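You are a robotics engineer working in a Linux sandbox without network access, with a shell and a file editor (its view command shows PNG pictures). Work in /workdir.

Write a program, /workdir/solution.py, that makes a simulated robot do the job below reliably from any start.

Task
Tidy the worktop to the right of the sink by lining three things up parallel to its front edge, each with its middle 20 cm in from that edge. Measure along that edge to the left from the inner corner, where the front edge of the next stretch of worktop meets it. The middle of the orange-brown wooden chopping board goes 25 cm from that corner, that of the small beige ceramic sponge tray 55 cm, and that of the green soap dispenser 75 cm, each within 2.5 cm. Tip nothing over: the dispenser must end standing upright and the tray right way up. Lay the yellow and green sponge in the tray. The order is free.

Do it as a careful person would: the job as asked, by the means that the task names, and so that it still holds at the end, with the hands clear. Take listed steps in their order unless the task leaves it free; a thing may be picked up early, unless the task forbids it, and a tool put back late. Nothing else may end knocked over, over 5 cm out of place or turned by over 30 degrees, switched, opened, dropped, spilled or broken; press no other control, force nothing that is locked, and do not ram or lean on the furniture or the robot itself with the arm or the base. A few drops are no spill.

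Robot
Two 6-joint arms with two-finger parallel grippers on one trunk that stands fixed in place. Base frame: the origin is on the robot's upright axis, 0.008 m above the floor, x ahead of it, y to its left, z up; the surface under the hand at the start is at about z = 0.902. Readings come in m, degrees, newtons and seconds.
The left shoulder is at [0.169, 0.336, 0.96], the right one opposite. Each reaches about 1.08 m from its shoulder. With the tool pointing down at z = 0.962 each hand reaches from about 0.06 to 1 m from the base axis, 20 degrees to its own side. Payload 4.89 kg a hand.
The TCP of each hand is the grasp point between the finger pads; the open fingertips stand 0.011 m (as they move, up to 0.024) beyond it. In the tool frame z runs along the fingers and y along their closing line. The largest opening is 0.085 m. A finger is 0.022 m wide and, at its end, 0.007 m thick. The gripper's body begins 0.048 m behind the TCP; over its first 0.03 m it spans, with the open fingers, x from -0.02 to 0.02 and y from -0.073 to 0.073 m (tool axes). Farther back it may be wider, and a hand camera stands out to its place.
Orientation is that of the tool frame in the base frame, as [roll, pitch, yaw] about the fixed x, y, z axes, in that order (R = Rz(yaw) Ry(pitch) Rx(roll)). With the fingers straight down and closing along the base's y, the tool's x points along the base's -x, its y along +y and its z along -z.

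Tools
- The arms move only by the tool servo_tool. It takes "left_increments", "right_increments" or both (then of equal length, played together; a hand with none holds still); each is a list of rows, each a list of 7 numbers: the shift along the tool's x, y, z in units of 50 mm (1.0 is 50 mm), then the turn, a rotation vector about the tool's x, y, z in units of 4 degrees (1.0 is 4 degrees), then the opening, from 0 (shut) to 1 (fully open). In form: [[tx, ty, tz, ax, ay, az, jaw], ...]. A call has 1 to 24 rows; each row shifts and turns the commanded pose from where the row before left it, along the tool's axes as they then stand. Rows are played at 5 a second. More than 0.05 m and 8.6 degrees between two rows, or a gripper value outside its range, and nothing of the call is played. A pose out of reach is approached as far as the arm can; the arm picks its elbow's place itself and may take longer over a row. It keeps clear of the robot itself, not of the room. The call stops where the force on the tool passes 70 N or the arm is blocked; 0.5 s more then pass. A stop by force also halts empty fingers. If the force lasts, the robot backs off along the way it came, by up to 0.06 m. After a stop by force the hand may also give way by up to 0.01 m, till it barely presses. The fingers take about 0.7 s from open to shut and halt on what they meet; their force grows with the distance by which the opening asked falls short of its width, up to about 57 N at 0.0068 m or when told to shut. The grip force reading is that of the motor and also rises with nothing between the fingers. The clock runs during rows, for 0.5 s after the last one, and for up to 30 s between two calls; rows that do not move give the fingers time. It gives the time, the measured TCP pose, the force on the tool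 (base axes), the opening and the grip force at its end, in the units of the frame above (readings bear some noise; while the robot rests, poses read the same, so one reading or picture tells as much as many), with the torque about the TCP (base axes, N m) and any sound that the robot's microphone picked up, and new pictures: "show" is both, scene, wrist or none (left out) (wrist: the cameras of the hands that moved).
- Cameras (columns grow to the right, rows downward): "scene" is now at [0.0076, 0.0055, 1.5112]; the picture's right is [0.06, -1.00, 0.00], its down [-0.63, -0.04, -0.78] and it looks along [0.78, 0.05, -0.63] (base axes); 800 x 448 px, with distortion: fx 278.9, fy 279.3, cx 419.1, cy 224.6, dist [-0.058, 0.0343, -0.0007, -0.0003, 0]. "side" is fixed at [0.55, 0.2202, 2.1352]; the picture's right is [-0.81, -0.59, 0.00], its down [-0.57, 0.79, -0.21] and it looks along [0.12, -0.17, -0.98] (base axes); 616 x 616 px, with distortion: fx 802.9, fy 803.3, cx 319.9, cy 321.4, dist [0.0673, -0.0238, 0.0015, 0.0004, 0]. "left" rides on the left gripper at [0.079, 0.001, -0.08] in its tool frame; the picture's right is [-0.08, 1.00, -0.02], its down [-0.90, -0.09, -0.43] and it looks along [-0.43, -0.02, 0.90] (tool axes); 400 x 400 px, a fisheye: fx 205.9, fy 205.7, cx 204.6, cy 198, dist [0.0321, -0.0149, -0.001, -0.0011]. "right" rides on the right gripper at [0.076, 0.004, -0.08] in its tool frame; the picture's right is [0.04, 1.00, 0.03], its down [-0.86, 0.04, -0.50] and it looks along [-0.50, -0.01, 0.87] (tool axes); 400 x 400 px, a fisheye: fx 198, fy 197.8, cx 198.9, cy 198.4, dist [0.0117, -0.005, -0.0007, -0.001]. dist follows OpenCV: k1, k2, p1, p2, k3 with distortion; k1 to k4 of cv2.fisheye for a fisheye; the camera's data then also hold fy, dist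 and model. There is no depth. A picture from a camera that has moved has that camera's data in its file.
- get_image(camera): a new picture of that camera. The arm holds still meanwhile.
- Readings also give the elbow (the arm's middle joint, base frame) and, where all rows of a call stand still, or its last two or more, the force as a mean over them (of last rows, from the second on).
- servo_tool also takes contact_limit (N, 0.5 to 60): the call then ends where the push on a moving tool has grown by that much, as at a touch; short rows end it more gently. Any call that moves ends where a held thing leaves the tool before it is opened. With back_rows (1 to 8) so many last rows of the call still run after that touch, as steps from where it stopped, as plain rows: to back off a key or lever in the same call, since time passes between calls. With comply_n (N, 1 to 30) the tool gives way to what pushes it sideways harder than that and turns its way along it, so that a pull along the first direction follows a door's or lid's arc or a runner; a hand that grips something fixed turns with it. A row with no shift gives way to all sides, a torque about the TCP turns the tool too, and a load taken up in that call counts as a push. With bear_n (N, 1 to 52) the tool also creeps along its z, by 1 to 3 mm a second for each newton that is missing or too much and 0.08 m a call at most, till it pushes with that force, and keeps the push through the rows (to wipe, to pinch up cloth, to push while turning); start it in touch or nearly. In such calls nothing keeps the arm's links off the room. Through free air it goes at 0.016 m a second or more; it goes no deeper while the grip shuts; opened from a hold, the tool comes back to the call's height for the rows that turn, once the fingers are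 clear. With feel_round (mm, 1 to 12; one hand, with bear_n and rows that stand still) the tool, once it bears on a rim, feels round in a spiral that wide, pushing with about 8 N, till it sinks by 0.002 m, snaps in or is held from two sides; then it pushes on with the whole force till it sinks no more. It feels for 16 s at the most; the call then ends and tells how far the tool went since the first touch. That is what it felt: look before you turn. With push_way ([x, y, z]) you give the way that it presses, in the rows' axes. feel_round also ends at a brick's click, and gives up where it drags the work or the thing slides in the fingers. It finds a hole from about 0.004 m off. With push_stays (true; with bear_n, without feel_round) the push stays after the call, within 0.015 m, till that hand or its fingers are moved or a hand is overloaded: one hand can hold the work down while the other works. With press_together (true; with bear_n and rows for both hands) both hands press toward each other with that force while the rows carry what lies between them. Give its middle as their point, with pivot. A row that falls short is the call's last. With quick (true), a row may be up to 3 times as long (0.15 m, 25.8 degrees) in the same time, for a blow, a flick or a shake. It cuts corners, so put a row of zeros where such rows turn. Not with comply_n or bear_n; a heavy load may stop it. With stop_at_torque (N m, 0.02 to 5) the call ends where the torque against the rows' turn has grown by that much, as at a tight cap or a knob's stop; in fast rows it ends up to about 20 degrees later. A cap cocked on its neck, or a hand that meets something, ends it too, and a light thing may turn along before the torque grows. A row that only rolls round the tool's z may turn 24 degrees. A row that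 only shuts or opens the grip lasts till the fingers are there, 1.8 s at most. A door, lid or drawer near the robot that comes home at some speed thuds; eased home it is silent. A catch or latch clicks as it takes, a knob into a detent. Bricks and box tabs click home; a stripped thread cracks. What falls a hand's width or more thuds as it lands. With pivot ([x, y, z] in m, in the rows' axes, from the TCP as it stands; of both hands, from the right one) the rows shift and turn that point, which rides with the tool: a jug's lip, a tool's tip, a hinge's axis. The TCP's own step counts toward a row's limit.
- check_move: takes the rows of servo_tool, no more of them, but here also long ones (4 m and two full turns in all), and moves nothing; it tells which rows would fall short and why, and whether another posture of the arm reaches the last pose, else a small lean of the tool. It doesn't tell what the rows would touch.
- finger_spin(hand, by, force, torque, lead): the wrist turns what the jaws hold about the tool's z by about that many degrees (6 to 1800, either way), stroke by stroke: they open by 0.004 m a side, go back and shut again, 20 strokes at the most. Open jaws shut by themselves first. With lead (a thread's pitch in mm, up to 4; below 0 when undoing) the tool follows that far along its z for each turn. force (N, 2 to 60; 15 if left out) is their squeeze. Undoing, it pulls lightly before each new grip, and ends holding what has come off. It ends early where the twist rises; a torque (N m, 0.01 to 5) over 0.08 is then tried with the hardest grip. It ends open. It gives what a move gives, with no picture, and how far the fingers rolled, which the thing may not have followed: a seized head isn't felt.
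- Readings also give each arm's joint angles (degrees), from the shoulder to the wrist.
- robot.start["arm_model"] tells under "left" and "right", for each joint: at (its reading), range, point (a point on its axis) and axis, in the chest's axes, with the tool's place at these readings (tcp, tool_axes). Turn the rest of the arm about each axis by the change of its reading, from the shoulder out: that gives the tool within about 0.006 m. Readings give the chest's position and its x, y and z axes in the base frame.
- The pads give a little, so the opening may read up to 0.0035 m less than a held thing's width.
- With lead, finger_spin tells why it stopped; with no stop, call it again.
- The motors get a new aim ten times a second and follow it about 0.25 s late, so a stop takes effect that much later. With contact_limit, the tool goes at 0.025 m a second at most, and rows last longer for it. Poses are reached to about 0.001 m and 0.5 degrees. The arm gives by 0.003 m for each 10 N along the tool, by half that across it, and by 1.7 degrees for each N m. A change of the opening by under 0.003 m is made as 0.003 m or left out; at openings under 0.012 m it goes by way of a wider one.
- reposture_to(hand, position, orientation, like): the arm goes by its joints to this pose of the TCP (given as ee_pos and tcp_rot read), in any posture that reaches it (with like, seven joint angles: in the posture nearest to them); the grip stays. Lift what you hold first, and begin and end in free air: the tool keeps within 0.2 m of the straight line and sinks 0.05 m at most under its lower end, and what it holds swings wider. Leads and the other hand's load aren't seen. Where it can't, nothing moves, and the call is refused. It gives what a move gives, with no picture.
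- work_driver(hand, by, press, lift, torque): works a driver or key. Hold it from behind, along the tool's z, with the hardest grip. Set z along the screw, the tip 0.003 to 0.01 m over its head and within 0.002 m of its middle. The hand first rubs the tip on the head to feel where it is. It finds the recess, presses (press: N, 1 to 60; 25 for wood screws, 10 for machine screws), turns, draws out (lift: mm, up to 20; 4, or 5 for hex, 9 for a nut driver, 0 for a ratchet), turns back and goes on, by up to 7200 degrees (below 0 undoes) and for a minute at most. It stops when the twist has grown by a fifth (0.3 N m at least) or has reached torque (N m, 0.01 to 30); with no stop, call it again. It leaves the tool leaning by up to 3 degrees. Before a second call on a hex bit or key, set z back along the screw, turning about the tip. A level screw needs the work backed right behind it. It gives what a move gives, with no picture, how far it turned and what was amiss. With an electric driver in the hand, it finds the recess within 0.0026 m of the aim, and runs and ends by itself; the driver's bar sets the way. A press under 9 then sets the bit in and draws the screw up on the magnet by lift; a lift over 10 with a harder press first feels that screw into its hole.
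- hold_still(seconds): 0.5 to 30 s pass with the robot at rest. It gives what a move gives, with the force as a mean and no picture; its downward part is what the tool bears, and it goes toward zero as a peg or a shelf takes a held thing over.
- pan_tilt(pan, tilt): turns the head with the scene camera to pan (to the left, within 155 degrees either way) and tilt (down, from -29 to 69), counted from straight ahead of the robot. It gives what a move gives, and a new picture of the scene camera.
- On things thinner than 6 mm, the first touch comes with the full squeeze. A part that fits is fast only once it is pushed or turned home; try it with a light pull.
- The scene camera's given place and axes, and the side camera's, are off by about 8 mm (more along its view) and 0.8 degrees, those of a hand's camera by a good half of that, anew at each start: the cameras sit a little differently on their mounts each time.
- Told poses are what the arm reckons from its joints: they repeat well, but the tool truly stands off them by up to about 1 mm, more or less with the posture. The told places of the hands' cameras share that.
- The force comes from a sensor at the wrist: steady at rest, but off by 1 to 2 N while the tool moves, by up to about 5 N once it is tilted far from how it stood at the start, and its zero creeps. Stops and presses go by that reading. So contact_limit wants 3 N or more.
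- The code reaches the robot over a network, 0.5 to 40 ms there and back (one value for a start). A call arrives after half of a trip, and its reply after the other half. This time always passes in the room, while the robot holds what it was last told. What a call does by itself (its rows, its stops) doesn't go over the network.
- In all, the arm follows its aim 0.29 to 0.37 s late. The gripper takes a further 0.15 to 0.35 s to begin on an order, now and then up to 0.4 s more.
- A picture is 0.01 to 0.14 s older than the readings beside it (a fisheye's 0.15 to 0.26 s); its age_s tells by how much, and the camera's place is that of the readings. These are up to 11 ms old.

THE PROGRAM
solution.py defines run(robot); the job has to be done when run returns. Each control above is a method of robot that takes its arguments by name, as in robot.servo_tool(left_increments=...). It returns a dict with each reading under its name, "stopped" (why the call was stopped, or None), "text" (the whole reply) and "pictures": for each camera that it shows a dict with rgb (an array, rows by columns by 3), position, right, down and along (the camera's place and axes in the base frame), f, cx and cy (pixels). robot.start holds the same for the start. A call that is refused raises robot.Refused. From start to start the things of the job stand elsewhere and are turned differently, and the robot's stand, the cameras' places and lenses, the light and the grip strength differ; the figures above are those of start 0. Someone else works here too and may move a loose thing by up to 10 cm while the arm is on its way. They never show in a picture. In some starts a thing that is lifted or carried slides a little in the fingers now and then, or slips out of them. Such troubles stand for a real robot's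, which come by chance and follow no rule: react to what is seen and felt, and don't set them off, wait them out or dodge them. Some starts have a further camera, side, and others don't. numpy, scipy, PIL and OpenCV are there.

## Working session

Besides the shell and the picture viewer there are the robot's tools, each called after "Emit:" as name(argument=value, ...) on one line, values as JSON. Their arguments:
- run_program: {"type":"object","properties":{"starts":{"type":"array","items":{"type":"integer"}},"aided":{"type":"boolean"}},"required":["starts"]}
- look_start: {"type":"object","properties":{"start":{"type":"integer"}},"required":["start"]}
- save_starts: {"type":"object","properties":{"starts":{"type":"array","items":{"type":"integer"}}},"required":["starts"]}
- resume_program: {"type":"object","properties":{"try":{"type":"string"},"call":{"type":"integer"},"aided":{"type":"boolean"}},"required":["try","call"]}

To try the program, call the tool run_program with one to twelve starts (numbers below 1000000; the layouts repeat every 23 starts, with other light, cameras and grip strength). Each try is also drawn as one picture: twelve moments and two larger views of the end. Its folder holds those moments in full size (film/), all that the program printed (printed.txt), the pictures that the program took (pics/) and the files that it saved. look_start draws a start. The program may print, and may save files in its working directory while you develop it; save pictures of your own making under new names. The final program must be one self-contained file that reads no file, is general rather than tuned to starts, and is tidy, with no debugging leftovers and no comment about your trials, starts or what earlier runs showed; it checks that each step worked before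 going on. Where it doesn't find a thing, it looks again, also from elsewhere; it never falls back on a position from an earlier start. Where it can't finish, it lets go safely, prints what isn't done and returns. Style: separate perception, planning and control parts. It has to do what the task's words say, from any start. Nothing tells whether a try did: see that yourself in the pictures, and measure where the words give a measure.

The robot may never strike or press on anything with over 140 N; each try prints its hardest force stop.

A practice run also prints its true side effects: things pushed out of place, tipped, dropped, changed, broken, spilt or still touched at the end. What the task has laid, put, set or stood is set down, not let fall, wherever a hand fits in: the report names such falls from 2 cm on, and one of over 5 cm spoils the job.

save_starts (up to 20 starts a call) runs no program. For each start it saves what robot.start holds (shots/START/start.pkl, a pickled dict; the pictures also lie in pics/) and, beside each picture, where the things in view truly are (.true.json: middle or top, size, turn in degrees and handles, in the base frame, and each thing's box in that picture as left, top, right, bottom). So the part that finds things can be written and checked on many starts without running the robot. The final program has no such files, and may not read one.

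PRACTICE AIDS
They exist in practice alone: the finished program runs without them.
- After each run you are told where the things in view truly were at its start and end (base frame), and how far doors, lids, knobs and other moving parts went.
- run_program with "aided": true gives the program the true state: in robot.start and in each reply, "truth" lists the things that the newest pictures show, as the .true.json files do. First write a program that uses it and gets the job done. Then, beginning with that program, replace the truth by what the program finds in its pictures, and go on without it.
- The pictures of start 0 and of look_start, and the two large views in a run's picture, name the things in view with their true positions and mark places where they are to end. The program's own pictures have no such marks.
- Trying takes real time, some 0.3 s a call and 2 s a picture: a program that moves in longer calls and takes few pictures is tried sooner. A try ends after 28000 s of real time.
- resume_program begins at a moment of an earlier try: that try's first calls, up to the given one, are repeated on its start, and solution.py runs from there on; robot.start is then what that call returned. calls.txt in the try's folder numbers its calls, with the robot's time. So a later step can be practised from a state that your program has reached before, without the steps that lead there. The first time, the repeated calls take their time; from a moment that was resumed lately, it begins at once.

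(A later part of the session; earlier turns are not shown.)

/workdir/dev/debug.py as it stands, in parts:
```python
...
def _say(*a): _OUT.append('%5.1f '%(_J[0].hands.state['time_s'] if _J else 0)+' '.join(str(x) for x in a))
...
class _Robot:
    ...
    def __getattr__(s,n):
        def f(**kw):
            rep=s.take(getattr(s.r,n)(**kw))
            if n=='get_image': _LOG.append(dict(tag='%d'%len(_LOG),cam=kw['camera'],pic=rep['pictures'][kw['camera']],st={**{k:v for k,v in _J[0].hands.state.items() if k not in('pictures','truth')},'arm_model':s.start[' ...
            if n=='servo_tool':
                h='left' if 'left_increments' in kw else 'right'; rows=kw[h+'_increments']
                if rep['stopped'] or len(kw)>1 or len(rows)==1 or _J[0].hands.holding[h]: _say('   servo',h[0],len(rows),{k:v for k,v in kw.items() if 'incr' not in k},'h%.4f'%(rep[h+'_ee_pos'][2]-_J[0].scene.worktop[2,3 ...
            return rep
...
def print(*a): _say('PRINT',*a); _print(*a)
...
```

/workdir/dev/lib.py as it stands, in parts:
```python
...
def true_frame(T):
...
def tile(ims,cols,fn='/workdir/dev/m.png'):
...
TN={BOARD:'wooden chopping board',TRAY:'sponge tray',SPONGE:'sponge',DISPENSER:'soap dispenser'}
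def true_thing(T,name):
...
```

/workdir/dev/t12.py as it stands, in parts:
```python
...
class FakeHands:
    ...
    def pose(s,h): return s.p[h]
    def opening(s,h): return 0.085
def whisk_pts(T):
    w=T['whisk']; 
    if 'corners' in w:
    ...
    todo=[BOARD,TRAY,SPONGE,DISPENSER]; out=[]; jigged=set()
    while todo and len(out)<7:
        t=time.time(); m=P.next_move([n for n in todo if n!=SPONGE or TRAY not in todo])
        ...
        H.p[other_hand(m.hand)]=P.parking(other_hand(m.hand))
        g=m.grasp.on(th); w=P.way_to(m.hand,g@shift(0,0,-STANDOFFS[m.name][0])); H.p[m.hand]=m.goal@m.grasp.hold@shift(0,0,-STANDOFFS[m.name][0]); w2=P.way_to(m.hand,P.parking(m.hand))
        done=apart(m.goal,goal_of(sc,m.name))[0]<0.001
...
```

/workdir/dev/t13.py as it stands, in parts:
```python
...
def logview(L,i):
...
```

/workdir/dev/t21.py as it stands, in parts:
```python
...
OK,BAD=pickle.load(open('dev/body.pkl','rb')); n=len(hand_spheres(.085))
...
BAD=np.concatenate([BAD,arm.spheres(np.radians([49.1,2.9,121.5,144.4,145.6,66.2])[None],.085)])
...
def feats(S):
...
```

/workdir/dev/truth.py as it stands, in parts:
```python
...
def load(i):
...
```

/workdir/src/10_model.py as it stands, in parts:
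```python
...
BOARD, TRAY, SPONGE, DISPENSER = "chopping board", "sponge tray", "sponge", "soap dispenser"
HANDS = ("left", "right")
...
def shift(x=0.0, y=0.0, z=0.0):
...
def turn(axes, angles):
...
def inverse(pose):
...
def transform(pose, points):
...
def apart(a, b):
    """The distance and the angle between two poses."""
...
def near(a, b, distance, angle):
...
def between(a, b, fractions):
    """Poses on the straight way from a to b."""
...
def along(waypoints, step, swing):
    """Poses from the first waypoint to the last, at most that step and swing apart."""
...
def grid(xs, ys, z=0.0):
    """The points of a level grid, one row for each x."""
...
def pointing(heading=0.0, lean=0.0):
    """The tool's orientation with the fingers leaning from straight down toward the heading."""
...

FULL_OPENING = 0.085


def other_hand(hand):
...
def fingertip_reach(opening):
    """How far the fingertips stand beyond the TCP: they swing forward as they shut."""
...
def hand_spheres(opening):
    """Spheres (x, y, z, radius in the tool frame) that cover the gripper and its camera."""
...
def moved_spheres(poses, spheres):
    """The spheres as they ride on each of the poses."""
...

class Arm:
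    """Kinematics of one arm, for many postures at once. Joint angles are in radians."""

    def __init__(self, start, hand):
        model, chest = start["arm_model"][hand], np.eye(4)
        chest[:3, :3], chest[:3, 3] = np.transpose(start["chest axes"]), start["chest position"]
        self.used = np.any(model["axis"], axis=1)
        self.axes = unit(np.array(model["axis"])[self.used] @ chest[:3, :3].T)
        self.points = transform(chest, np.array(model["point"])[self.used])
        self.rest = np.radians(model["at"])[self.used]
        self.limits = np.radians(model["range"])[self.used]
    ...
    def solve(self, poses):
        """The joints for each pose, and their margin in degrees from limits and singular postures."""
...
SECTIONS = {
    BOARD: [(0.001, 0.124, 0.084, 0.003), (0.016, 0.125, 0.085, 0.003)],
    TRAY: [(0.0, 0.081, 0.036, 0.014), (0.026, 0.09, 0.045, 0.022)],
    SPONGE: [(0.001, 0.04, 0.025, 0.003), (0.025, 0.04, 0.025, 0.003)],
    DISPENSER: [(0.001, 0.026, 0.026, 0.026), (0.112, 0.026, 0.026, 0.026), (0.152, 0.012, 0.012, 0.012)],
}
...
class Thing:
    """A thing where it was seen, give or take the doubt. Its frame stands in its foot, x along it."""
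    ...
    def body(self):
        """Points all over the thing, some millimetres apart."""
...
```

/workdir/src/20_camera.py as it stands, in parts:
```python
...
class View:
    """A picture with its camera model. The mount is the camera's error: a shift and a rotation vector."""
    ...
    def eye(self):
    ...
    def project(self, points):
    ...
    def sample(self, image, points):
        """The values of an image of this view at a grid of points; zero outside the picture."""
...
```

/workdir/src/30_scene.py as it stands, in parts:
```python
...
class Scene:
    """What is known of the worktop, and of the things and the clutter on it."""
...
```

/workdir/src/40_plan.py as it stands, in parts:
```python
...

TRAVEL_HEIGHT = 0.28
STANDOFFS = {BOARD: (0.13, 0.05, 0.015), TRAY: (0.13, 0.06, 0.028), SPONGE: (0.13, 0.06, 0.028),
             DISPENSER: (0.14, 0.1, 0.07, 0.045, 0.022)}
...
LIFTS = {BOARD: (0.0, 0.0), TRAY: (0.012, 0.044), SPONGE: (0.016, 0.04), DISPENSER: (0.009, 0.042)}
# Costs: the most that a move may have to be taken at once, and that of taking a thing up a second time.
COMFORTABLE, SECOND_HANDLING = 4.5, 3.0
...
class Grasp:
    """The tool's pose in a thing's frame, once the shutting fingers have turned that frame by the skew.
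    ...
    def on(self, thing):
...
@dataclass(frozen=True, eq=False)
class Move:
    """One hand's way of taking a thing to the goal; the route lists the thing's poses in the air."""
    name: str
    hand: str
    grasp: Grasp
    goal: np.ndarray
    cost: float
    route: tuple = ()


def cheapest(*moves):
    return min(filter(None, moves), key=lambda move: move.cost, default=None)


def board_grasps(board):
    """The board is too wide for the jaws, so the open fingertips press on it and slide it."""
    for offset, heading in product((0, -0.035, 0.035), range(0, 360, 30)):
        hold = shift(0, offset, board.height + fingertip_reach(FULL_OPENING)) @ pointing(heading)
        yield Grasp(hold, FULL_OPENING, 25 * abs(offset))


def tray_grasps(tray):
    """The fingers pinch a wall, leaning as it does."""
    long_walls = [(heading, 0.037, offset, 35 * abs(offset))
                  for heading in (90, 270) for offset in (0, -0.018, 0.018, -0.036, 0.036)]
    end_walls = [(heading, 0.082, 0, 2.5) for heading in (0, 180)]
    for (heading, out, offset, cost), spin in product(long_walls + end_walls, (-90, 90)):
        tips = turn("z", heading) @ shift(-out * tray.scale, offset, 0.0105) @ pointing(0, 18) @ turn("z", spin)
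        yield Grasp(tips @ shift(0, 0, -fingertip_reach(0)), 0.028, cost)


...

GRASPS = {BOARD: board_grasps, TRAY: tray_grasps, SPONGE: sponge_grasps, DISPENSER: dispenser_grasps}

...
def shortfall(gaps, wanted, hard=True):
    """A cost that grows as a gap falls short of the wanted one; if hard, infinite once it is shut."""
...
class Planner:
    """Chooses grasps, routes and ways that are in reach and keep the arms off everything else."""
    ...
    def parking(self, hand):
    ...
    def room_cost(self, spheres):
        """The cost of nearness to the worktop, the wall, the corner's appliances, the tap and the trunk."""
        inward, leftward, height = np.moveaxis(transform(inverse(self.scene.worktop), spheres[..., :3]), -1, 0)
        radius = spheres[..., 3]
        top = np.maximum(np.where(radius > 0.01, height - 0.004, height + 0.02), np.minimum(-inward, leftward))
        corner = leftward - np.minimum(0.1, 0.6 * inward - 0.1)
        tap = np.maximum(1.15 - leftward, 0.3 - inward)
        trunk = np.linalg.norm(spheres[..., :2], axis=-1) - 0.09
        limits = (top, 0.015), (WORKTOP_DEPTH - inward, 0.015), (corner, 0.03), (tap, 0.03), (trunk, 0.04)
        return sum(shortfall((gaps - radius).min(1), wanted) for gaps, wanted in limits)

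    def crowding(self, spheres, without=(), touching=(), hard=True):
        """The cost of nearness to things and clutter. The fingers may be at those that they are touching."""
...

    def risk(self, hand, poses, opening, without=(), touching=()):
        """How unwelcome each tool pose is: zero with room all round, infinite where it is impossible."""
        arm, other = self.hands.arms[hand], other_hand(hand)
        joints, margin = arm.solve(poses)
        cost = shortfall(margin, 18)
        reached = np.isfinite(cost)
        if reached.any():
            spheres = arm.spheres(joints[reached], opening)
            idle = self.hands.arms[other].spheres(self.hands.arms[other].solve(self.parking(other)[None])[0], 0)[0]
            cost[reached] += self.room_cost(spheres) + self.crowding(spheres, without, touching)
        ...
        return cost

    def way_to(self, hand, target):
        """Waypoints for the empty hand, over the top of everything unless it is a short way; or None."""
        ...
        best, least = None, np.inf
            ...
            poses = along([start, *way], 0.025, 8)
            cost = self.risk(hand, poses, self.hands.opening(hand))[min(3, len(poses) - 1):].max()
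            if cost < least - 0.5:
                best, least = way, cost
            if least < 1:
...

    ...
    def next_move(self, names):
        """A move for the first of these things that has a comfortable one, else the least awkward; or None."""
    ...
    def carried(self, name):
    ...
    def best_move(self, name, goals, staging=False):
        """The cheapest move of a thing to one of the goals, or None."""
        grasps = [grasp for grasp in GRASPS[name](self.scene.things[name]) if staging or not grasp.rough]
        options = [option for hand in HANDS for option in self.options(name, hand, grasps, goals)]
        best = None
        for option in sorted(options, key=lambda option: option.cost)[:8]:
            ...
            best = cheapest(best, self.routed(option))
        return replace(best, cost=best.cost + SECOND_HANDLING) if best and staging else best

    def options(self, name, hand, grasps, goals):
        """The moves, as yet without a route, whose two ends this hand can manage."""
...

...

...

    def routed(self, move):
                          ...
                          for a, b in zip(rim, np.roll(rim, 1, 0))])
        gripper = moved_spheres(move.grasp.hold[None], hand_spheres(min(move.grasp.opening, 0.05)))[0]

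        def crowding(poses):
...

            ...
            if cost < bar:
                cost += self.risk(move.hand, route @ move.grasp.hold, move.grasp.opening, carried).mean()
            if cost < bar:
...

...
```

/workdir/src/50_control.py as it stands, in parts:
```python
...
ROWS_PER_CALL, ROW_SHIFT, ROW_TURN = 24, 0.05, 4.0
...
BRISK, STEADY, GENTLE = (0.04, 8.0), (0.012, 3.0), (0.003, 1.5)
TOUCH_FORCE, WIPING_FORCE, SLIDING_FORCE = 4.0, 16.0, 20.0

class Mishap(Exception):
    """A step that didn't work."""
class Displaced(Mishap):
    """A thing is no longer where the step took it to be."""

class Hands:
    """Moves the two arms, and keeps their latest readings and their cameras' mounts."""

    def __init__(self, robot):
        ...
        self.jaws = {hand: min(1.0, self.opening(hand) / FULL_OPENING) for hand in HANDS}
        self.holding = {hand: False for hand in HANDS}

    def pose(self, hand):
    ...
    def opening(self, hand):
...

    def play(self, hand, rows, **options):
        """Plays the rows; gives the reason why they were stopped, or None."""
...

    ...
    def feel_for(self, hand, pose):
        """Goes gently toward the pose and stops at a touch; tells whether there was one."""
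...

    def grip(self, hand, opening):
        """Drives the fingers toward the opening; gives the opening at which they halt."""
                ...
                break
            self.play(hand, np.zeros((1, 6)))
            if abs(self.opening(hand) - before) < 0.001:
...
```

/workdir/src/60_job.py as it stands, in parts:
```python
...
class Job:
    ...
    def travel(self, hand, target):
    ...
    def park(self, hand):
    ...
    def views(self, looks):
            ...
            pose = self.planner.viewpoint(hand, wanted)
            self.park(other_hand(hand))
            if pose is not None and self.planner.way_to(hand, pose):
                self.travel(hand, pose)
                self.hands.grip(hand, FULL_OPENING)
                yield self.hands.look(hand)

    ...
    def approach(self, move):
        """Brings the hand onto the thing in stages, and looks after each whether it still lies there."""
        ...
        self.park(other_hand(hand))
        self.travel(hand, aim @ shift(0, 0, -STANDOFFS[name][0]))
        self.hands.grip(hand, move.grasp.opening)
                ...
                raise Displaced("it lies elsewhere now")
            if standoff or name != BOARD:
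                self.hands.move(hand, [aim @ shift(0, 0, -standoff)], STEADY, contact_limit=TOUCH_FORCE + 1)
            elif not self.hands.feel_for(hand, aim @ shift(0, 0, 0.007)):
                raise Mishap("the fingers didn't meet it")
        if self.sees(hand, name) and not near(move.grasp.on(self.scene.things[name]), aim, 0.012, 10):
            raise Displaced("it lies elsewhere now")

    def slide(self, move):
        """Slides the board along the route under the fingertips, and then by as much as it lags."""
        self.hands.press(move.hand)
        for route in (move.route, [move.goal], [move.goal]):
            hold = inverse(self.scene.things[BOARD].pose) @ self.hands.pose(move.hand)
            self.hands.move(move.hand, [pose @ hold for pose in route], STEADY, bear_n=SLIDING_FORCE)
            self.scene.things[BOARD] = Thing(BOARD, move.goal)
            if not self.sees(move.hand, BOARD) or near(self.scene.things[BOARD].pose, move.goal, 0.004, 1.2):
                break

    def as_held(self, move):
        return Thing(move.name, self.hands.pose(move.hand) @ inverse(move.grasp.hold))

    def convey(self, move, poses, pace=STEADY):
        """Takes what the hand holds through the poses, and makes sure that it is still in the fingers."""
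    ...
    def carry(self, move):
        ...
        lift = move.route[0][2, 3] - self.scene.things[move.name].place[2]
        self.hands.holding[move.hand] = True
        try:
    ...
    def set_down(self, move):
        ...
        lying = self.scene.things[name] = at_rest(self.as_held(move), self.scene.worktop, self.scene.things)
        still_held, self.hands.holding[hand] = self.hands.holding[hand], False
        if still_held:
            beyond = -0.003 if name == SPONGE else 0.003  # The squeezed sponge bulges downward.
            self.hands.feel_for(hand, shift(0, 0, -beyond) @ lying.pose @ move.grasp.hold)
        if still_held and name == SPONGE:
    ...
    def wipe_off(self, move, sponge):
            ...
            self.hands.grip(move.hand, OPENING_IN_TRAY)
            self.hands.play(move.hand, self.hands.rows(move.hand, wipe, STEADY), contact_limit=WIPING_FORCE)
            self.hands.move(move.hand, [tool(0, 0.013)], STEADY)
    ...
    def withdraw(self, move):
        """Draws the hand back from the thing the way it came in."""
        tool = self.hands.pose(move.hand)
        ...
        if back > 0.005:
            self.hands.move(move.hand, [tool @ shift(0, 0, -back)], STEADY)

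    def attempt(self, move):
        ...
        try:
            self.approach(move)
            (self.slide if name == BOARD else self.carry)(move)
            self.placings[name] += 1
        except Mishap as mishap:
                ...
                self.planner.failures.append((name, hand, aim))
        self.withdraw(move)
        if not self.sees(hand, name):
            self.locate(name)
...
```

```bash
cd /workdir && cp -r src src_press && python - <<'E'
def rep(a,b):
    global s
    assert s.count(a)==1,(s.count(a),a)
    s=s.replace(a,b)
def cut(a,b,new):
    global s
    i=s.index(a); j=s.index(b,i); s=s[:i]+new+s[j:]

p='src/10_model.py'; s=open(p).read()
rep("FULL_OPENING = 0.085\n","FULL_OPENING, FINGER_WIDTH = 0.085, 0.022\n")
rep('''class Arm:
    """Kinematics of one arm, for many postures at once. Joint angles are in radians."""
''','''def gaps_between(a, b):
    """The gap between each set of spheres in a and its fellow in b."""
    a, b = a[:, :, None], b[:, None]
    return (np.linalg.norm(a[..., :3] - b[..., :3], axis=-1) - a[..., 3] - b[..., 3]).min((1, 2))


class Arm:
    """Kinematics of one arm, for many postures at once. Joint angles are in radians."""
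    # Which of the spheres cover which part.
    HAND, UPPER_ARM, FOREARM, WRIST = slice(0, -31), slice(-31, -24), slice(-24, -13), slice(-15, None)
''')
open(p,'w').write(s)

p='src/40_plan.py'; s=open(p).read()
rep("BOARD: (0.13, 0.05, 0.015)","BOARD: (0.13, 0.05, 0.02)")
cut('''class Move:''','''def cheapest''','''class Move:
    """A hand's way of taking a thing to the goal, with the other hand's grasp if that has to help.

    The route lists the thing's poses on the way.
    """
    name: str
    hand: str
    grasp: Grasp
    goal: np.ndarray
    cost: float
    helping: Grasp = None
    route: tuple = ()

    @property
    def parts(self):
        """The move as each of the hands in it makes it."""
        if self.helping is None:
            return [self]
        return [self, replace(self, hand=other_hand(self.hand), grasp=self.helping, helping=self.grasp)]


''')
cut('''def board_grasps''','''def tray_grasps''','''def board_grasps(board, heading):
    """The board is too wide for the jaws, so the open fingers come down beside it, to push it that way."""
    half = SECTIONS[BOARD][-1][2 if heading % 180 else 1] * board.scale
    for lean, spin in product((0, 15), (0, 180)):
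        tips = turn("z", heading) @ shift(-half - BOARD_PLAY - FINGER_WIDTH / 2, 0, 0.006 + lean / 10000)
        hold = tips @ pointing(0, lean) @ turn("z", spin) @ shift(0, 0, -fingertip_reach(FULL_OPENING))
        yield Grasp(hold, FULL_OPENING, lean / 50 + (spin == 0) / 4)


''')
rep("GRASPS = {BOARD: board_grasps, TRAY:","GRASPS = {TRAY:")
rep("TRAVEL_HEIGHT = 0.28\n","TRAVEL_HEIGHT, BOARD_PLAY = 0.28, 0.012\n")
cut('''    def risk(''','''    def way_to''','''    def risk(self, hand, poses, opening, without=(), touching=(), others=None):
        """How unwelcome each tool pose is: zero with room all round, infinite where it is impossible.

        The other hand is taken to be parked, unless its poses are given.
        """
        arm, other_arm = self.hands.arms[hand], self.hands.arms[other_hand(hand)]
        joints, margin = arm.solve(poses)
        cost = shortfall(margin, 18)
        reached = np.isfinite(cost)
        if reached.any():
            others = self.parking(other_hand(hand))[None] if others is None else others[reached]
            spheres, other = arm.spheres(joints[reached], opening), other_arm.spheres(other_arm.solve(others)[0], 0)
            bulky = spheres[0, :, 3] > 0.03
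            pairs = [(spheres[:, bulky], other[:, bulky]), (spheres[:, Arm.HAND], spheres[:, Arm.FOREARM])]
            pairs += [(spheres[:, part], spheres[:, Arm.UPPER_ARM]) for part in (Arm.HAND, Arm.WRIST)]
            cost[reached] += sum(shortfall(gaps_between(a, b) - 0.02, 0.025) for a, b in pairs)
            cost[reached] += self.room_cost(spheres) + self.crowding(spheres, without, touching)
        return cost

    def move_risk(self, move, frames, back=0.0):
        """The risk for the hands of a move, drawn back that far, with the thing in each of the frames."""
        tools = {part.hand: frames @ part.grasp.hold @ shift(0, 0, -back) for part in move.parts}
        return sum(self.risk(hand, poses, move.grasp.opening, self.carried(move.name), (), tools.get(other_hand(hand)))
                   for hand, poses in tools.items())

''')
rep('''            cost = self.risk(hand, poses, self.hands.opening(hand))[min(3, len(poses) - 1):].max()
            if cost < least - 0.5:
''','''            poses = poses[min(3, len(poses) - 1):]
            others = np.broadcast_to(self.hands.pose(other_hand(hand)), poses.shape)
            cost = self.risk(hand, poses, self.hands.opening(hand), others=others).max()
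            if cost < least - 0.5 and self.hands.can_follow(hand, way):
''')
rep('''        grasps = [grasp for grasp in GRASPS[name](self.scene.things[name]) if staging or not grasp.rough]
        options = [option for hand in HANDS for option in self.options(name, hand, grasps, goals)]
''','''        if name == BOARD:
            options = self.board_options(goals)
        else:
            grasps = [grasp for grasp in GRASPS[name](self.scene.things[name]) if staging or not grasp.rough]
            options = [option for hand in HANDS for option in self.options(name, hand, grasps, goals)]
''')
rep('''    def options(self''','''    def board_options(self, goals):
        """The moves, as yet without a route, in which the hands hold the board by opposite sides."""
        board = self.scene.things[BOARD]
        ends = np.array([board.pose, min(goals, key=lambda goal: apart(board.pose, goal)[1])])
        for heading in range(0, 360, 90):
            for right, left in product(board_grasps(board, heading), board_grasps(board, heading + 180)):
                move = Move(BOARD, "right", right, ends[1], right.cost + left.cost, helping=left)
                risk = np.max([self.move_risk(move, ends, back) for back in (0, STANDOFFS[BOARD][0])])
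                if np.isfinite(risk):
                    yield replace(move, cost=move.cost + risk)

    def options(self''')
rep('''        gripper = moved_spheres(move.grasp.hold[None], hand_spheres(min(move.grasp.opening, 0.05)))[0]
''','''        holds = np.array([part.grasp.hold for part in move.parts])
        gripper = np.vstack(moved_spheres(holds, hand_spheres(HELD_OPENINGS[move.name])))
''')
rep("cost += self.risk(move.hand, route @ move.grasp.hold, move.grasp.opening, carried).mean()","cost += self.move_risk(move, route).mean()")
rep("# Costs: the most","HELD_OPENINGS = {BOARD: FULL_OPENING, TRAY: 0.005, SPONGE: 0.045, DISPENSER: 0.052}\n# Costs: the most")
open(p,'w').write(s)

p='src/50_control.py'; s=open(p).read()
rep("WIPING_FORCE, SLIDING_FORCE = 4.0, 16.0, 20.0","WIPING_FORCE, CLAMPING_FORCE = 4.0, 16.0, 20.0")
cut("    def play(","    def grip(",'''    def increments(self, hand, path):
        """The rows that take a hand from each pose of a path to the next."""
        steps = inverse(path[:-1]) @ path[1:]
        turns = Rotation.from_matrix(steps[:, :3, :3]).as_rotvec(degrees=True)
        jaws = np.full(len(steps), self.jaws[hand])
        return np.column_stack([steps[:, :3, 3] / ROW_SHIFT, turns / ROW_TURN, jaws]).tolist()

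    def path(self, hand, waypoints, pace):
        return along([self.pose(hand), *waypoints], *pace)

    def can_follow(self, hand, waypoints):
        """Whether the robot itself finds the way in reach and clear of its own body."""
        path = self.path(hand, waypoints, BRISK)
        path = path[np.unique(np.linspace(0, len(path) - 1, ROWS_PER_CALL + 1).round().astype(int))]
        try:
            reply = self.robot.check_move(**{f"{hand}_increments": self.increments(hand, path)})
        except self.robot.Refused:
            return False
        return "fall short" not in reply["text"]

    def play(self, paths, **options):
        """Takes one hand or both along their paths; gives the reason why they were stopped, or None."""
        for first in range(0, max(map(len, paths.values())) - 1, ROWS_PER_CALL):
            rows = {f"{hand}_increments": self.increments(hand, path[first:first + ROWS_PER_CALL + 1])
                    for hand, path in paths.items()}
            try:
                self.state = self.robot.servo_tool(**rows, **options)
            except self.robot.Refused as refusal:
                raise Mishap(f"a move was refused: {refusal}") from refusal
            if "left the tool" in (self.state["stopped"] or "") and self.holding:
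                self.holding = False
                raise Displaced("it slipped out of the fingers")
            if self.state["stopped"]:
                return self.state["stopped"]
        return None

    def follow(self, paths, **options):
        """Plays the paths and makes sure that the hands arrive."""
        stopped = self.play(paths, **options)
        if stopped or not all(near(self.pose(hand), path[-1], 0.012, 4) for hand, path in paths.items()):
            raise Mishap(stopped or "the hand fell short")

    def move(self, hand, waypoints, pace=BRISK, **options):
        try:
            self.follow({hand: self.path(hand, waypoints, pace)}, **options)
        except Mishap as mishap:
            if "left the tool" not in str(mishap):  # Else the fingers only came off what they had touched.
                raise
            self.follow({hand: self.path(hand, waypoints, pace)}, **options)

    def feel_along(self, hand, waypoints, pace, force):
        """Goes through the waypoints only as far as the push on the hand stays under the force."""
        stopped = self.play({hand: self.path(hand, waypoints, pace)}, contact_limit=force)
        if stopped and "blocked" in stopped:
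            raise Mishap(stopped)

    def clamp(self):
        """Presses the hands toward each other, and makes sure that something is between them."""
        still = {hand: np.array([self.pose(hand)] * 9) for hand in HANDS}
        stopped = self.play(still, press_together=True, bear_n=CLAMPING_FORCE)
        if stopped or min(np.linalg.norm(self.state[f"{hand}_force"]) for hand in HANDS) < CLAMPING_FORCE / 2:
            raise Mishap(stopped or "it isn't between the hands")

    def move_clamped(self, poses):
        """Takes what is clamped between the hands from the first of the poses through the others."""
        changes = along(poses, *STEADY) @ inverse(poses[0])
        self.follow({hand: changes @ self.pose(hand) for hand in HANDS}, press_together=True, bear_n=CLAMPING_FORCE)

''')
rep("self.play(hand, np.zeros((1, 6)))","self.play({hand: np.array([np.eye(4)] * 2)})")
rep("self.holding = {hand: False for hand in HANDS}","self.holding = False")
rep("still = {hand: np.array([self.pose(hand)] * 9) for hand in HANDS}\n        stopped = self.play(still, ","stopped = self.play(dict.fromkeys(HANDS, standing(8)), ")
rep("np.array([np.eye(4)] * 2)})","standing(1)})")
rep('''class Hands:''','''def standing(rows):
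    """A path that goes nowhere for so many rows."""
    return np.tile(np.eye(4), (rows + 1, 1, 1))


class Hands:''')
open(p,'w').write(s)

p='src/60_job.py'; s=open(p).read()
rep('''            if pose is not None and self.planner.way_to(hand, pose):
                self.travel(hand, pose)
''','''            way = None if pose is None else self.planner.way_to(hand, pose)
            if way:
                self.hands.move(hand, way)
''')
rep('''        self.park(other_hand(hand))
        self.travel(hand, aim @''','''        self.travel(hand, aim @''')
rep('''            if standoff or name != BOARD:
                self.hands.move(hand, [aim @ shift(0, 0, -standoff)], STEADY, contact_limit=TOUCH_FORCE + 1)
            elif not self.hands.feel_for(hand, aim @ shift(0, 0, 0.007)):
                raise Mishap("the fingers didn't meet it")
''','''            self.hands.move(hand, [aim @ shift(0, 0, -standoff)], STEADY, contact_limit=TOUCH_FORCE + 1)
''')
cut("    def slide(","    def as_held",'''    def slide(self, move):
        """Clamps the board between the hands, slides it along the route and takes the hands off it."""
        def middle():
            return between(*(self.as_held(part).pose for part in move.parts), [0.5])[0]

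        try:
            self.hands.clamp()
            self.hands.move_clamped([middle(), *move.route[1:]])
        finally:
            board = self.scene.things[BOARD] = Thing(BOARD, middle())
            for part in move.parts:
                self.hands.move(part.hand, [part.grasp.on(board)], GENTLE)

''')
s=s.replace("self.hands.holding[move.hand]","self.hands.holding").replace("self.hands.holding[hand]","self.hands.holding")
rep("self.hands.feel_for(hand, shift(0, 0, -beyond) @ lying.pose @ move.grasp.hold)","self.hands.feel_along(hand, [shift(0, 0, -beyond) @ lying.pose @ move.grasp.hold], GENTLE, TOUCH_FORCE)")
rep("self.hands.play(move.hand, self.hands.rows(move.hand, wipe, STEADY), contact_limit=WIPING_FORCE)","self.hands.feel_along(move.hand, wipe, STEADY, WIPING_FORCE)")
rep('''            self.hands.move(move.hand, [tool @ shift(0, 0, -back)], STEADY)
''','''            ways = [[tool @ shift(0, 0, -share * back)] for share in (1, 0.8, 0.6)]
            way = next((way for way in ways if self.hands.can_follow(move.hand, way)), ways[-1])
            self.hands.move(move.hand, way, STEADY)
''')
rep('''"""Draws the hand back from the thing the way it came in."""''','''"""Draws the hand back from the thing the way it came in, as far as the arm allows."""''')
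rep('''        try:
            self.approach(move)
''','''        try:
            self.park(other_hand(hand))
            for part in move.parts:
                self.approach(part)
''')
rep('''        self.withdraw(move)
''','''        for part in move.parts:
            self.withdraw(part)
''')
open(p,'w').write(s)

p='dev/debug.py'; s=open(p).read()
rep("""                h='left' if 'left_increments' in kw else 'right'; rows=kw[h+'_increments']
                if rep""","""              for h in [h for h in HANDS if h+'_increments' in kw]:
                rows=kw[h+'_increments']
                if rep""")
rep("hands.holding[h]","hands.holding")
rep("            return rep\n        return f","            if n=='check_move' and 'fall short' in rep['text']: _say('CHECK',rep['text'][:160])\n            return rep\n        return f")
open(p,'w').write(s)
p='dev/t12.py'; s=open(p).read()
rep("    def opening(s,h): return 0.085\n","    def opening(s,h): return 0.085\n    def can_follow(s,h,w): return True\n")
rep("        g=m.grasp.on(th); w=","""        if m.helping:
            H.p['right']=m.grasp.on(th); wl=P.way_to('left',m.helping.on(th)@shift(0,0,-.13)); out.append('(%s %.2f %.2f)'%(len(wl) if wl else 'X',m.helping.cost,np.linalg.norm(m.helping.hold[:2,3]))); H.p['right']=P.parking('right')
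        g=m.grasp.on(th); w=""")
rep("len(out)<7","len(out)<8")
open(p,'w').write(s)
E
(python dev/t12.py 0 0 0 1 2 3 4 5 6 7 8 9 10 11 > /tmp/a.txt 2>&1 & python dev/t12.py 0 0 12 13 14 15 16 17 18 19 20 21 22 > /tmp/b.txt 2>&1; wait; cat /tmp/a.txt /tmp/b.txt | sed 's/ L0//g; s/(g0.0)//g; s/ | /|/g')
```

```text
0 (3 0.30 0.15)|oard r c1.4 w33 2s|tray l c0.6 w33 0s|nser l c0.3 w33 1s|onge* r c5.0(g1.5) w23 1s|onge r c1.7(g0.3) L6 w13 1s
1 (3 0.00 0.15)|oard r c1.1 w33 2s|tray l c0.7 w33 0s|onge r c2.8(g0.6) L6 w23 1s|nser l c0.3 w33 1s
2 (3 0.00 0.15)|oard r c2.8 w33 2s|tray l c0.8 w33 0s|nser l c0.3 w33 2s|onge* r c5.4(g1.0) w23 1s|onge r c1.7(g0.1) L6 w13 1s
3 (3 0.30 0.15)|oard r c1.6 w33 2s|tray l c1.0 w33 0s|onge r c3.5 L13 w23 8s|nser l c0.3 w33 1s
4 (3 0.00 0.15)|oard r c1.1 w33 2s|tray l c0.5 w33 0s|onge r c3.4(g0.1) L6 w23 7s|nser l c0.3 w34 1s
5 (3 0.00 0.15)|oard r c1.5 w33 2s|tray l c0.5 w33 0s|onge r c2.7(g0.1) L7 w33 5s|nser l c0.3 w34 1s
6 (3 0.30 0.15)|oard r c2.6 w33 2s|tray l c0.5 w33 0s|onge l c2.0(g0.1) L7 w33 1s|nser l c0.4 w34 0s
7 (3 0.00 0.15)|oard r c1.1 w33 2s|tray l c0.5 w33 0s|onge r c3.9(g0.5) L6 w33 9s|nser l c0.3 w34 1s
8 tray r c0.5 w33 2s|onge r c2.7(g0.1) L6 w33 7s|nser r c0.3 w33 2s|NONE ['chopping board'] [array([0.119 , 0.2753])]
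9 (3 0.30 0.15)|oard r c1.4 w33 2s|nser l c0.3 w34 14s|tray r c5.3 L11 w33 15s|onge r c2.0 L7 w33 1s
10 (3 0.30 0.15)|oard r c1.5 w33 2s|tray l c0.5 w33 0s|onge r c3.4 L15 w23 10s|nser l c0.3 w34 1s
11 (3 0.00 0.15)|oard r c2.1 w32 2s|tray l c0.5 w33 0s|nser l c0.3 w33 1s|onge* r c5.0(g1.5) w23 1s|onge r c2.0(g0.1) L6 w23 0s
12 (3 0.00 0.15)|oard r c1.2 w33 2s|tray l c4.4 L4 w33 12s|onge r c3.7 L12 w23 9s|nser l c0.5 w34 0s
13 (3 0.00 0.15)|oard r c1.3 w33 2s|tray l c0.7 w33 0s|onge r c3.6(g0.3) L15 w23 8s|nser l c0.3 w34 0s
14 (3 0.30 0.15)|oard r c1.4 w33 2s|tray l c1.2 w33 0s|onge l c2.0(g0.1) L7 w33 2s|nser l c0.3 w33 1s
15 (3 0.00 0.15)|oard r c1.9 w33 2s|tray l c0.5 w33 0s|onge l c1.7(g0.1) L7 w33 1s|nser l c0.3 w34 0s
16 (3 0.00 0.15)|oard r c1.1 w33 2s|tray l c0.5 w33 0s|onge l c2.1(g0.3) L6 w23 0s|nser l c0.3 w34 0s
17 (3 0.00 0.15)|oard r c1.2 w33 2s|tray l c0.5 w33 0s|onge r c4.0 L6 w23 0s|nser l c0.3 w34 1s
18 (3 0.30 0.15)|oard r c1.4 w33 2s|tray l c0.5 w33 0s|nser l c0.3 w34 2s|onge* r c5.4(g1.3) w23 2s|onge r c2.3 L11 w13 3s
19 (3 0.30 0.15)|oard r c4.1 w33 2s|tray l c0.5 w33 0s|onge r c1.9(g0.1) L6 w33 0s|nser l c0.4 w34 0s
20 (3 0.00 0.15)|oard r c1.1 w33 2s|tray l c0.5 w33 0s|onge r c3.2(g0.6) L6 w23 0s|nser l c0.3 w33 1s
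21 (3 0.30 0.15)|oard r c2.6 w33 2s|tray l c0.5 w33 0s|onge r c2.3 L11 w33 5s|nser r c0.7 w33 0s
22 (3 0.30 0.15)|oard r c1.6 w33 2s|tray l c0.5 w33 0s|onge l c3.0 L14 w23 7s|nser r c0.5 w33 1s
```

```bash
cd /workdir && cat > dev/t22.py <<'E'
exec(open('/workdir/dev/t12.py').read().split("if __name__")[0])
for i in map(int,sys.argv[1:]):
    st,T=load(i); F=true_frame(T); sc=Scene(F); sc.things={n:true_thing(T,n) for n in TN}; H=FakeHands(st); P=Planner(H,sc); b=sc.things[BOARD]
    if i==int(sys.argv[1]): print([np.degrees(H.arms[h].limits).round().tolist() for h in HANDS])
    hd=0 if b.pose[1,0]<0 else 180
    for g in board_grasps(b,hd):
        p=np.array([g.on(b),g.on(b)@shift(0,0,-.13)]); j,m=H.arms['left'].solve(p); sp=H.arms['left'].spheres(j,.085)
        print(i,'%.2f'%g.cost,p[0,:2,3].round(2),np.degrees(j[0]).round(),m.round(),'room',P.room_cost(sp).round(1),'r',(np.hypot(sp[...,0],sp[...,1])-sp[...,3]).min().round(3))
E
python dev/t22.py 8 19
```

```text
[[[-170.0, 170.0], [-95.0, 112.0], [2.0, 164.0], [-66.0, 273.0], [-170.0, 170.0], [-175.0, 175.0]], [[-170.0, 170.0], [-95.0, 112.0], [2.0, 164.0], [-66.0, 273.0], [-170.0, 170.0], [-175.0, 175.0]]]
8 0.25 [ 0.36 -0.31] [ 58.  46.  59. 105.  90. -17.] [57. 42.] room [inf inf] r 0.053
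8 0.00 [ 0.36 -0.31] [ 58.  46.  59. 105.  90. 163.] [12. 12.] room [inf inf] r 0.053
8 0.55 [ 0.36 -0.31] [ 56.  39.  76. 129.  85. -18.] [73. 71.] room [inf 1.6] r 0.07
8 0.30 [ 0.36 -0.31] [ 56.  39.  76. 129.  85. 162.] [13. 14.] room [inf 1.6] r 0.07
19 0.25 [ 0.34 -0.1 ] [ 48.  19. 101. 120.  90. -27.] [63. 75.] room [0. 0.] r 0.151
19 0.00 [ 0.34 -0.1 ] [ 48.  19. 101. 120.  90. 153.] [22. 22.] room [0. 0.] r 0.151
19 0.55 [ 0.34 -0.1 ] [ 45.  14. 113. 140.  83. -29.] [51. 57.] room [0. 0.] r 0.174
19 0.30 [ 0.34 -0.1 ] [ 45.  14. 113. 140.  83. 151.] [24. 26.] room [0. 0.] r 0.174
```

```bash
cd /workdir && cat >> dev/t21.py <<'E'
print('----')
b=feats(BAD); m=(b[:,:3].min(1)>0.04)
def trunk(S): return (np.hypot(S[...,0]+.1,S[...,1])-np.interp(S[...,2],[1.02,1.14,1.38,1.5],[.14,.06,.06,.16])-S[...,3]).min(1)
print('ok trunk',np.percentile(trunk(OK),(0,.2,1)))
for S,t in zip(BAD[m],trunk(BAD[m])):
    h=S[:n]; k=(h[:,2]-h[:,3]).argmin()
    print('t%.0f'%(t*1000),*(() if t<.02 else ('low %.2f %.2f %.3f'%(h[k,0],h[k,1],h[k,2]-h[k,3]),)),end=' | ')
h=OK[:,:n].reshape(-1,4); print()
for z in (.92,.95,.98,1.01): m=abs(h[:,2]-h[:,3]-z)<.015; print(z,[('%.2f'%(h[m&(abs(abs(h[:,1])-y)<.05),0]).min(initial=9)) for y in (0,.1,.2,.3,.4)])
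E
python dev/t21.py | sed -n '/----/,$p'
```

```text
----
ok trunk [-0.0734 -0.0355 -0.0145]
t-73 | t-47 | t-110 | t-38 | t-96 | t-73 | t-63 | t-11 | t-43 | t-70 | t-41 | t-56 | t-49 | t-50 | t-56 | t-67 | t-66 | t-47 | t-67 | t-52 | t-58 | t-151 | t-49 | t-29 | t-2 | t-59 | t-49 | t-52 | t-130 | t-103 | 
0.92 ['0.12', '0.17', '0.27', '0.06', '9.00']
0.95 ['0.12', '0.11', '0.10', '0.05', '0.18']
0.98 ['0.08', '0.08', '0.06', '-0.01', '0.15']
1.01 ['0.08', '-0.00', '0.03', '0.01', '0.11']
```

```bash
cd /workdir && python - <<'E'
p='src/40_plan.py'; s=open(p).read()
a="        trunk = np.linalg.norm(spheres[..., :2], axis=-1) - 0.09\n"
assert a in s
s=s.replace(a,"        trunk = np.hypot(spheres[..., 0] - TRUNK_X, spheres[..., 1]) - np.interp(spheres[..., 2], *TRUNK_PROFILE)\n").replace("(trunk, 0.04)","(trunk, 0.02)")
open(p,'w').write(s)
p='src/10_model.py'; s=open(p).read()
s=s.replace("FULL_OPENING, FINGER_WIDTH = 0.085, 0.022\n","FULL_OPENING, FINGER_WIDTH = 0.085, 0.022\n# The trunk, neck and head: where their axis stands, and their heights against their radii.\nTRUNK_X, TRUNK_PROFILE = -0.1, ((1.02, 1.14, 1.38, 1.5), (0.14, 0.06, 0.06, 0.16))\n")
open(p,'w').write(s)
E
cat > dev/t23.py <<'E'
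exec(open('/workdir/dev/t12.py').read().split("if __name__")[0])
for i in map(int,sys.argv[1:]):
    st,T=load(i); F=true_frame(T); sc=Scene(F); sc.things={n:true_thing(T,n) for n in TN}; H=FakeHands(st); P=Planner(H,sc); b=sc.things[BOARD]; out=[]
    if 'whisk' in T: sc.clutter=cKDTree(whisk_pts(T))
    oth=cKDTree(np.vstack([sc.clutter.data]+[x.body() for x in sc.things.values() if x is not b]))
    for k in range(7):
        new=b if k==0 else replace(b,pose=shift(*(0.09*np.array([np.cos(k*np.pi/3+i),np.sin(k*np.pi/3+i)])))@b.pose@turn('z',(-15,15)[k%2])); v,u,_=transform(inverse(F),new.place)
        if v<0.06 or oth.query(new.body())[0].min()<.005: continue
        sc.things[BOARD]=new; m=P.next_move([BOARD])
        out.append('NONE(u%.2f v%.2f)'%(u,v) if m is None else '%.1f%s'%(m.cost,'' if np.linalg.norm(m.grasp.hold[:2,3])>.13 else 'L'))
    print(i,*out,flush=True)
E
(python dev/t23.py 0 1 2 3 4 5 6 7 8 9 10 11 > /tmp/a.txt 2>&1 & python dev/t23.py 12 13 14 15 16 17 18 19 20 21 22 > /tmp/b.txt 2>&1; wait; cat /tmp/a.txt /tmp/b.txt); grep -h -B1 "PRINT Starting again with the chopping" runs/0*/debug.txt | grep -o "oard([^)]*)"; for r in $(grep -l "again with the chopping" runs/0*/debug.txt); do grep -m1 -o "stock oard([^)]*)" $r; done
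```

```text
0 1.4 1.4 1.4 1.4 1.6
1 1.1 1.1 1.1 1.4 1.1 1.1
2 2.8 2.7 2.8 3.2 2.7
3 1.1 1.3 1.1 1.1 1.1
4 1.1 1.3 1.1 1.1 1.1 1.2 1.1
5 1.2 NONE(u0.30 v0.28) 1.1 1.2 1.1 1.7 NONE(u0.23 v0.22)
6 2.3 3.9 1.8 2.3 NONE(u0.16 v0.15) NONE(u0.22 v0.21)
7 1.1 1.1 1.4 1.2
8 1.6 NONE(u0.19 v0.14) 5.2 1.7 1.4
9 1.1 1.1 1.1 1.1 1.1
10 1.2 NONE(u0.26 v0.21) 1.1 1.4 1.2
11 2.1 2.2 2.1 2.1 2.1
12 1.1 1.8 1.1 1.3 1.1 1.4 1.1
13 1.3 1.1 1.4 2.6 NONE(u0.30 v0.29)
14 1.4 1.7 1.6
15 1.9 1.9 2.2 2.0 1.9
16 1.1 1.9 1.7 1.8 1.1 1.3
17 1.1 1.6 1.1 1.3 1.2
18 1.1 1.4 1.1 1.3 1.9 1.5
19 1.1 1.1 1.1 1.1 1.6 1.7
20 1.1 1.1 1.1 1.2
21 1.1 2.1 1.4 1.1 1.4
22 1.1 1.4 1.1 1.7 1.1 1.3
oard(u0.589 v0.169 d2 s0.99 e[1 0]/-0 t0)
oard(u0.487 v0.221 d5 s0.96 e[-4  3]/0 t0)
oard(u0.372 v0.112 d3 s1.00 e[1 0]/1 t0)
oard(u0.520 v0.158 d4 s0.99 e[-2  0]/-0 t0)
oard(u0.483 v0.137 d3 s0.99 e[1 1]/-1 t0)
stock oard(u0.545 v0.203 d4 s1.00 e[1 2]/-0 t0)
stock oard(u0.462 v0.167 d5 s1.00 e[0 0]/0 t0)
stock oard(u0.412 v0.143 d5 s1.00 e[ 2 -1]/-1 t0)
stock oard(u0.462 v0.124 d4 s1.00 e[0 0]/0 t0)
stock oard(u0.483 v0.224 d4 s0.99 e[-1 -1]/-0 t0)
```

```bash
cd /workdir && cat > dev/t24.py <<'E'
exec(open('/workdir/dev/t13.py').read().split("if __name__")[0])
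ims=[]
for r in ('011_start28','011_start29','011_start31','011_start36','010_start0','010_start11','010_start19','010_start22'):
    L=pickle.load(open('runs/%s/log.pkl'%r,'rb')); v,W,th,T=logview(L,3); W=true_frame(T)
    xs,ys=np.arange(.65,-.25,-.003),np.arange(.4,-.5,-.003)
    im=np.ascontiguousarray((255*(v.sample(v.rgb,transform(W,grid(xs,ys)))/255)**.6).astype(np.uint8)); px=lambda x,y:(int((.4-y)/.003),int((.65-x)/.003))
    cv2.polylines(im,[np.array([px(x,min(.1,.6*x-.1)) for x in (-.2,.333,.62)])],0,(255,0,255))
    for x in np.arange(-.2,.61,.1):
        for y in np.arange(-.4,.31,.1): cv2.circle(im,px(x,y),1 if abs(x)+abs(y)>.01 else 4,(255,255,0),-1)
    cv2.circle(im,px(*transform(inverse(W),v.eye)[:2]),4,(0,255,255)); ims.append(im)
tile(ims,4)
E
python dev/t24.py
```

```text
(no output)
```

View /workdir/dev/m.png

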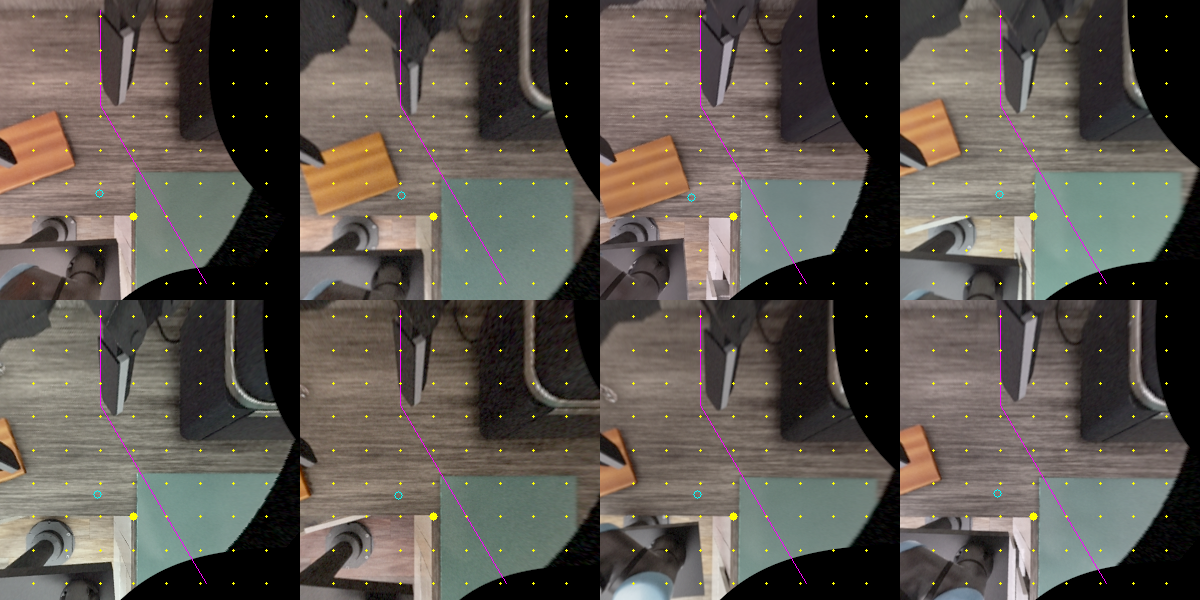

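```bash
cd /workdir && cat > dev/t25.py <<'E'
exec(open('/workdir/dev/lib.py').read())
sys.path.insert(0,'dev'); from truth import load
ims=[]
for i in (11,19):
    st,T=load(i); v=View('scene',st['pictures']['scene'],np.zeros((0,4)),np.zeros(6)); W=true_frame(T)
    im=cv2.resize((255*(v.rgb[:260,520:]/255)**.7).astype(np.uint8),None,fx=2,fy=2)
    for u in np.arange(-.3,.31,.1):
        for h in np.arange(0,.81,.1):
            p=(v.project(transform(W,(0.64,u,h)))-(520,0))*2; cv2.circle(im,tuple(p.astype(int)),3 if abs(u)<.01 else 2,(255,0,0) if abs(h-.5)<.01 else (255,255,0),-1)
    ims.append(im)
tile(ims,2)
E
python dev/t25.py
```

```text
(no output)
```

View /workdir/dev/m.png

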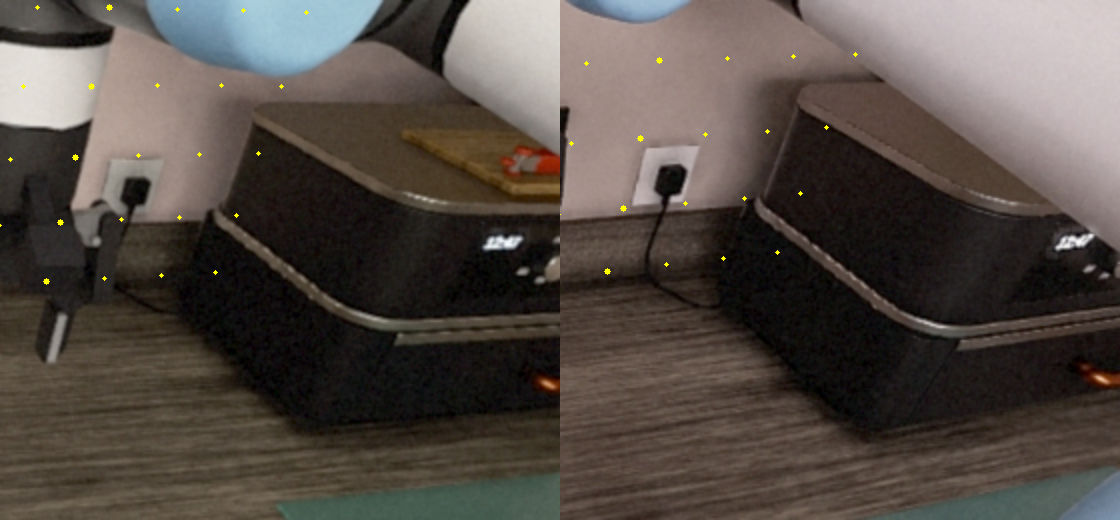

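```bash
cd /workdir && ls runs/010_start11/film | head -5; cat > dev/t25.py <<'E'
exec(open('/workdir/dev/lib.py').read())
sys.path.insert(0,'dev'); from truth import load
ims=[]
for i in (11,19):
    st,T=load(i); v=View('scene',st['pictures']['scene'],np.zeros((0,4)),np.zeros(6)); W=true_frame(T)
    rgb=cv2.resize(cv2.imread(sorted(glob.glob('runs/010_start%d/film/*'%i))[3])[...,::-1],v.rgb.shape[1::-1])
    im=cv2.resize((255*(rgb[:200,520:]/255)**.9).astype(np.uint8),None,fx=2,fy=2)
    for u in np.arange(-.3,.31,.1):
        for h in np.arange(0,.81,.1):
            p=(v.project(transform(W,(0.64,u,h)))-(520,0))*2; cv2.circle(im,tuple(p.astype(int)),3 if abs(u)<.01 else 2,(255,0,0) if abs(h-.5)<.01 else (255,255,0),-1)
    ims.append(im)
tile(ims,2)
E
python dev/t25.py
```

```text
00_0s.png
01_18s.png
02_43s.png
03_70s.png
04_95s.png
```

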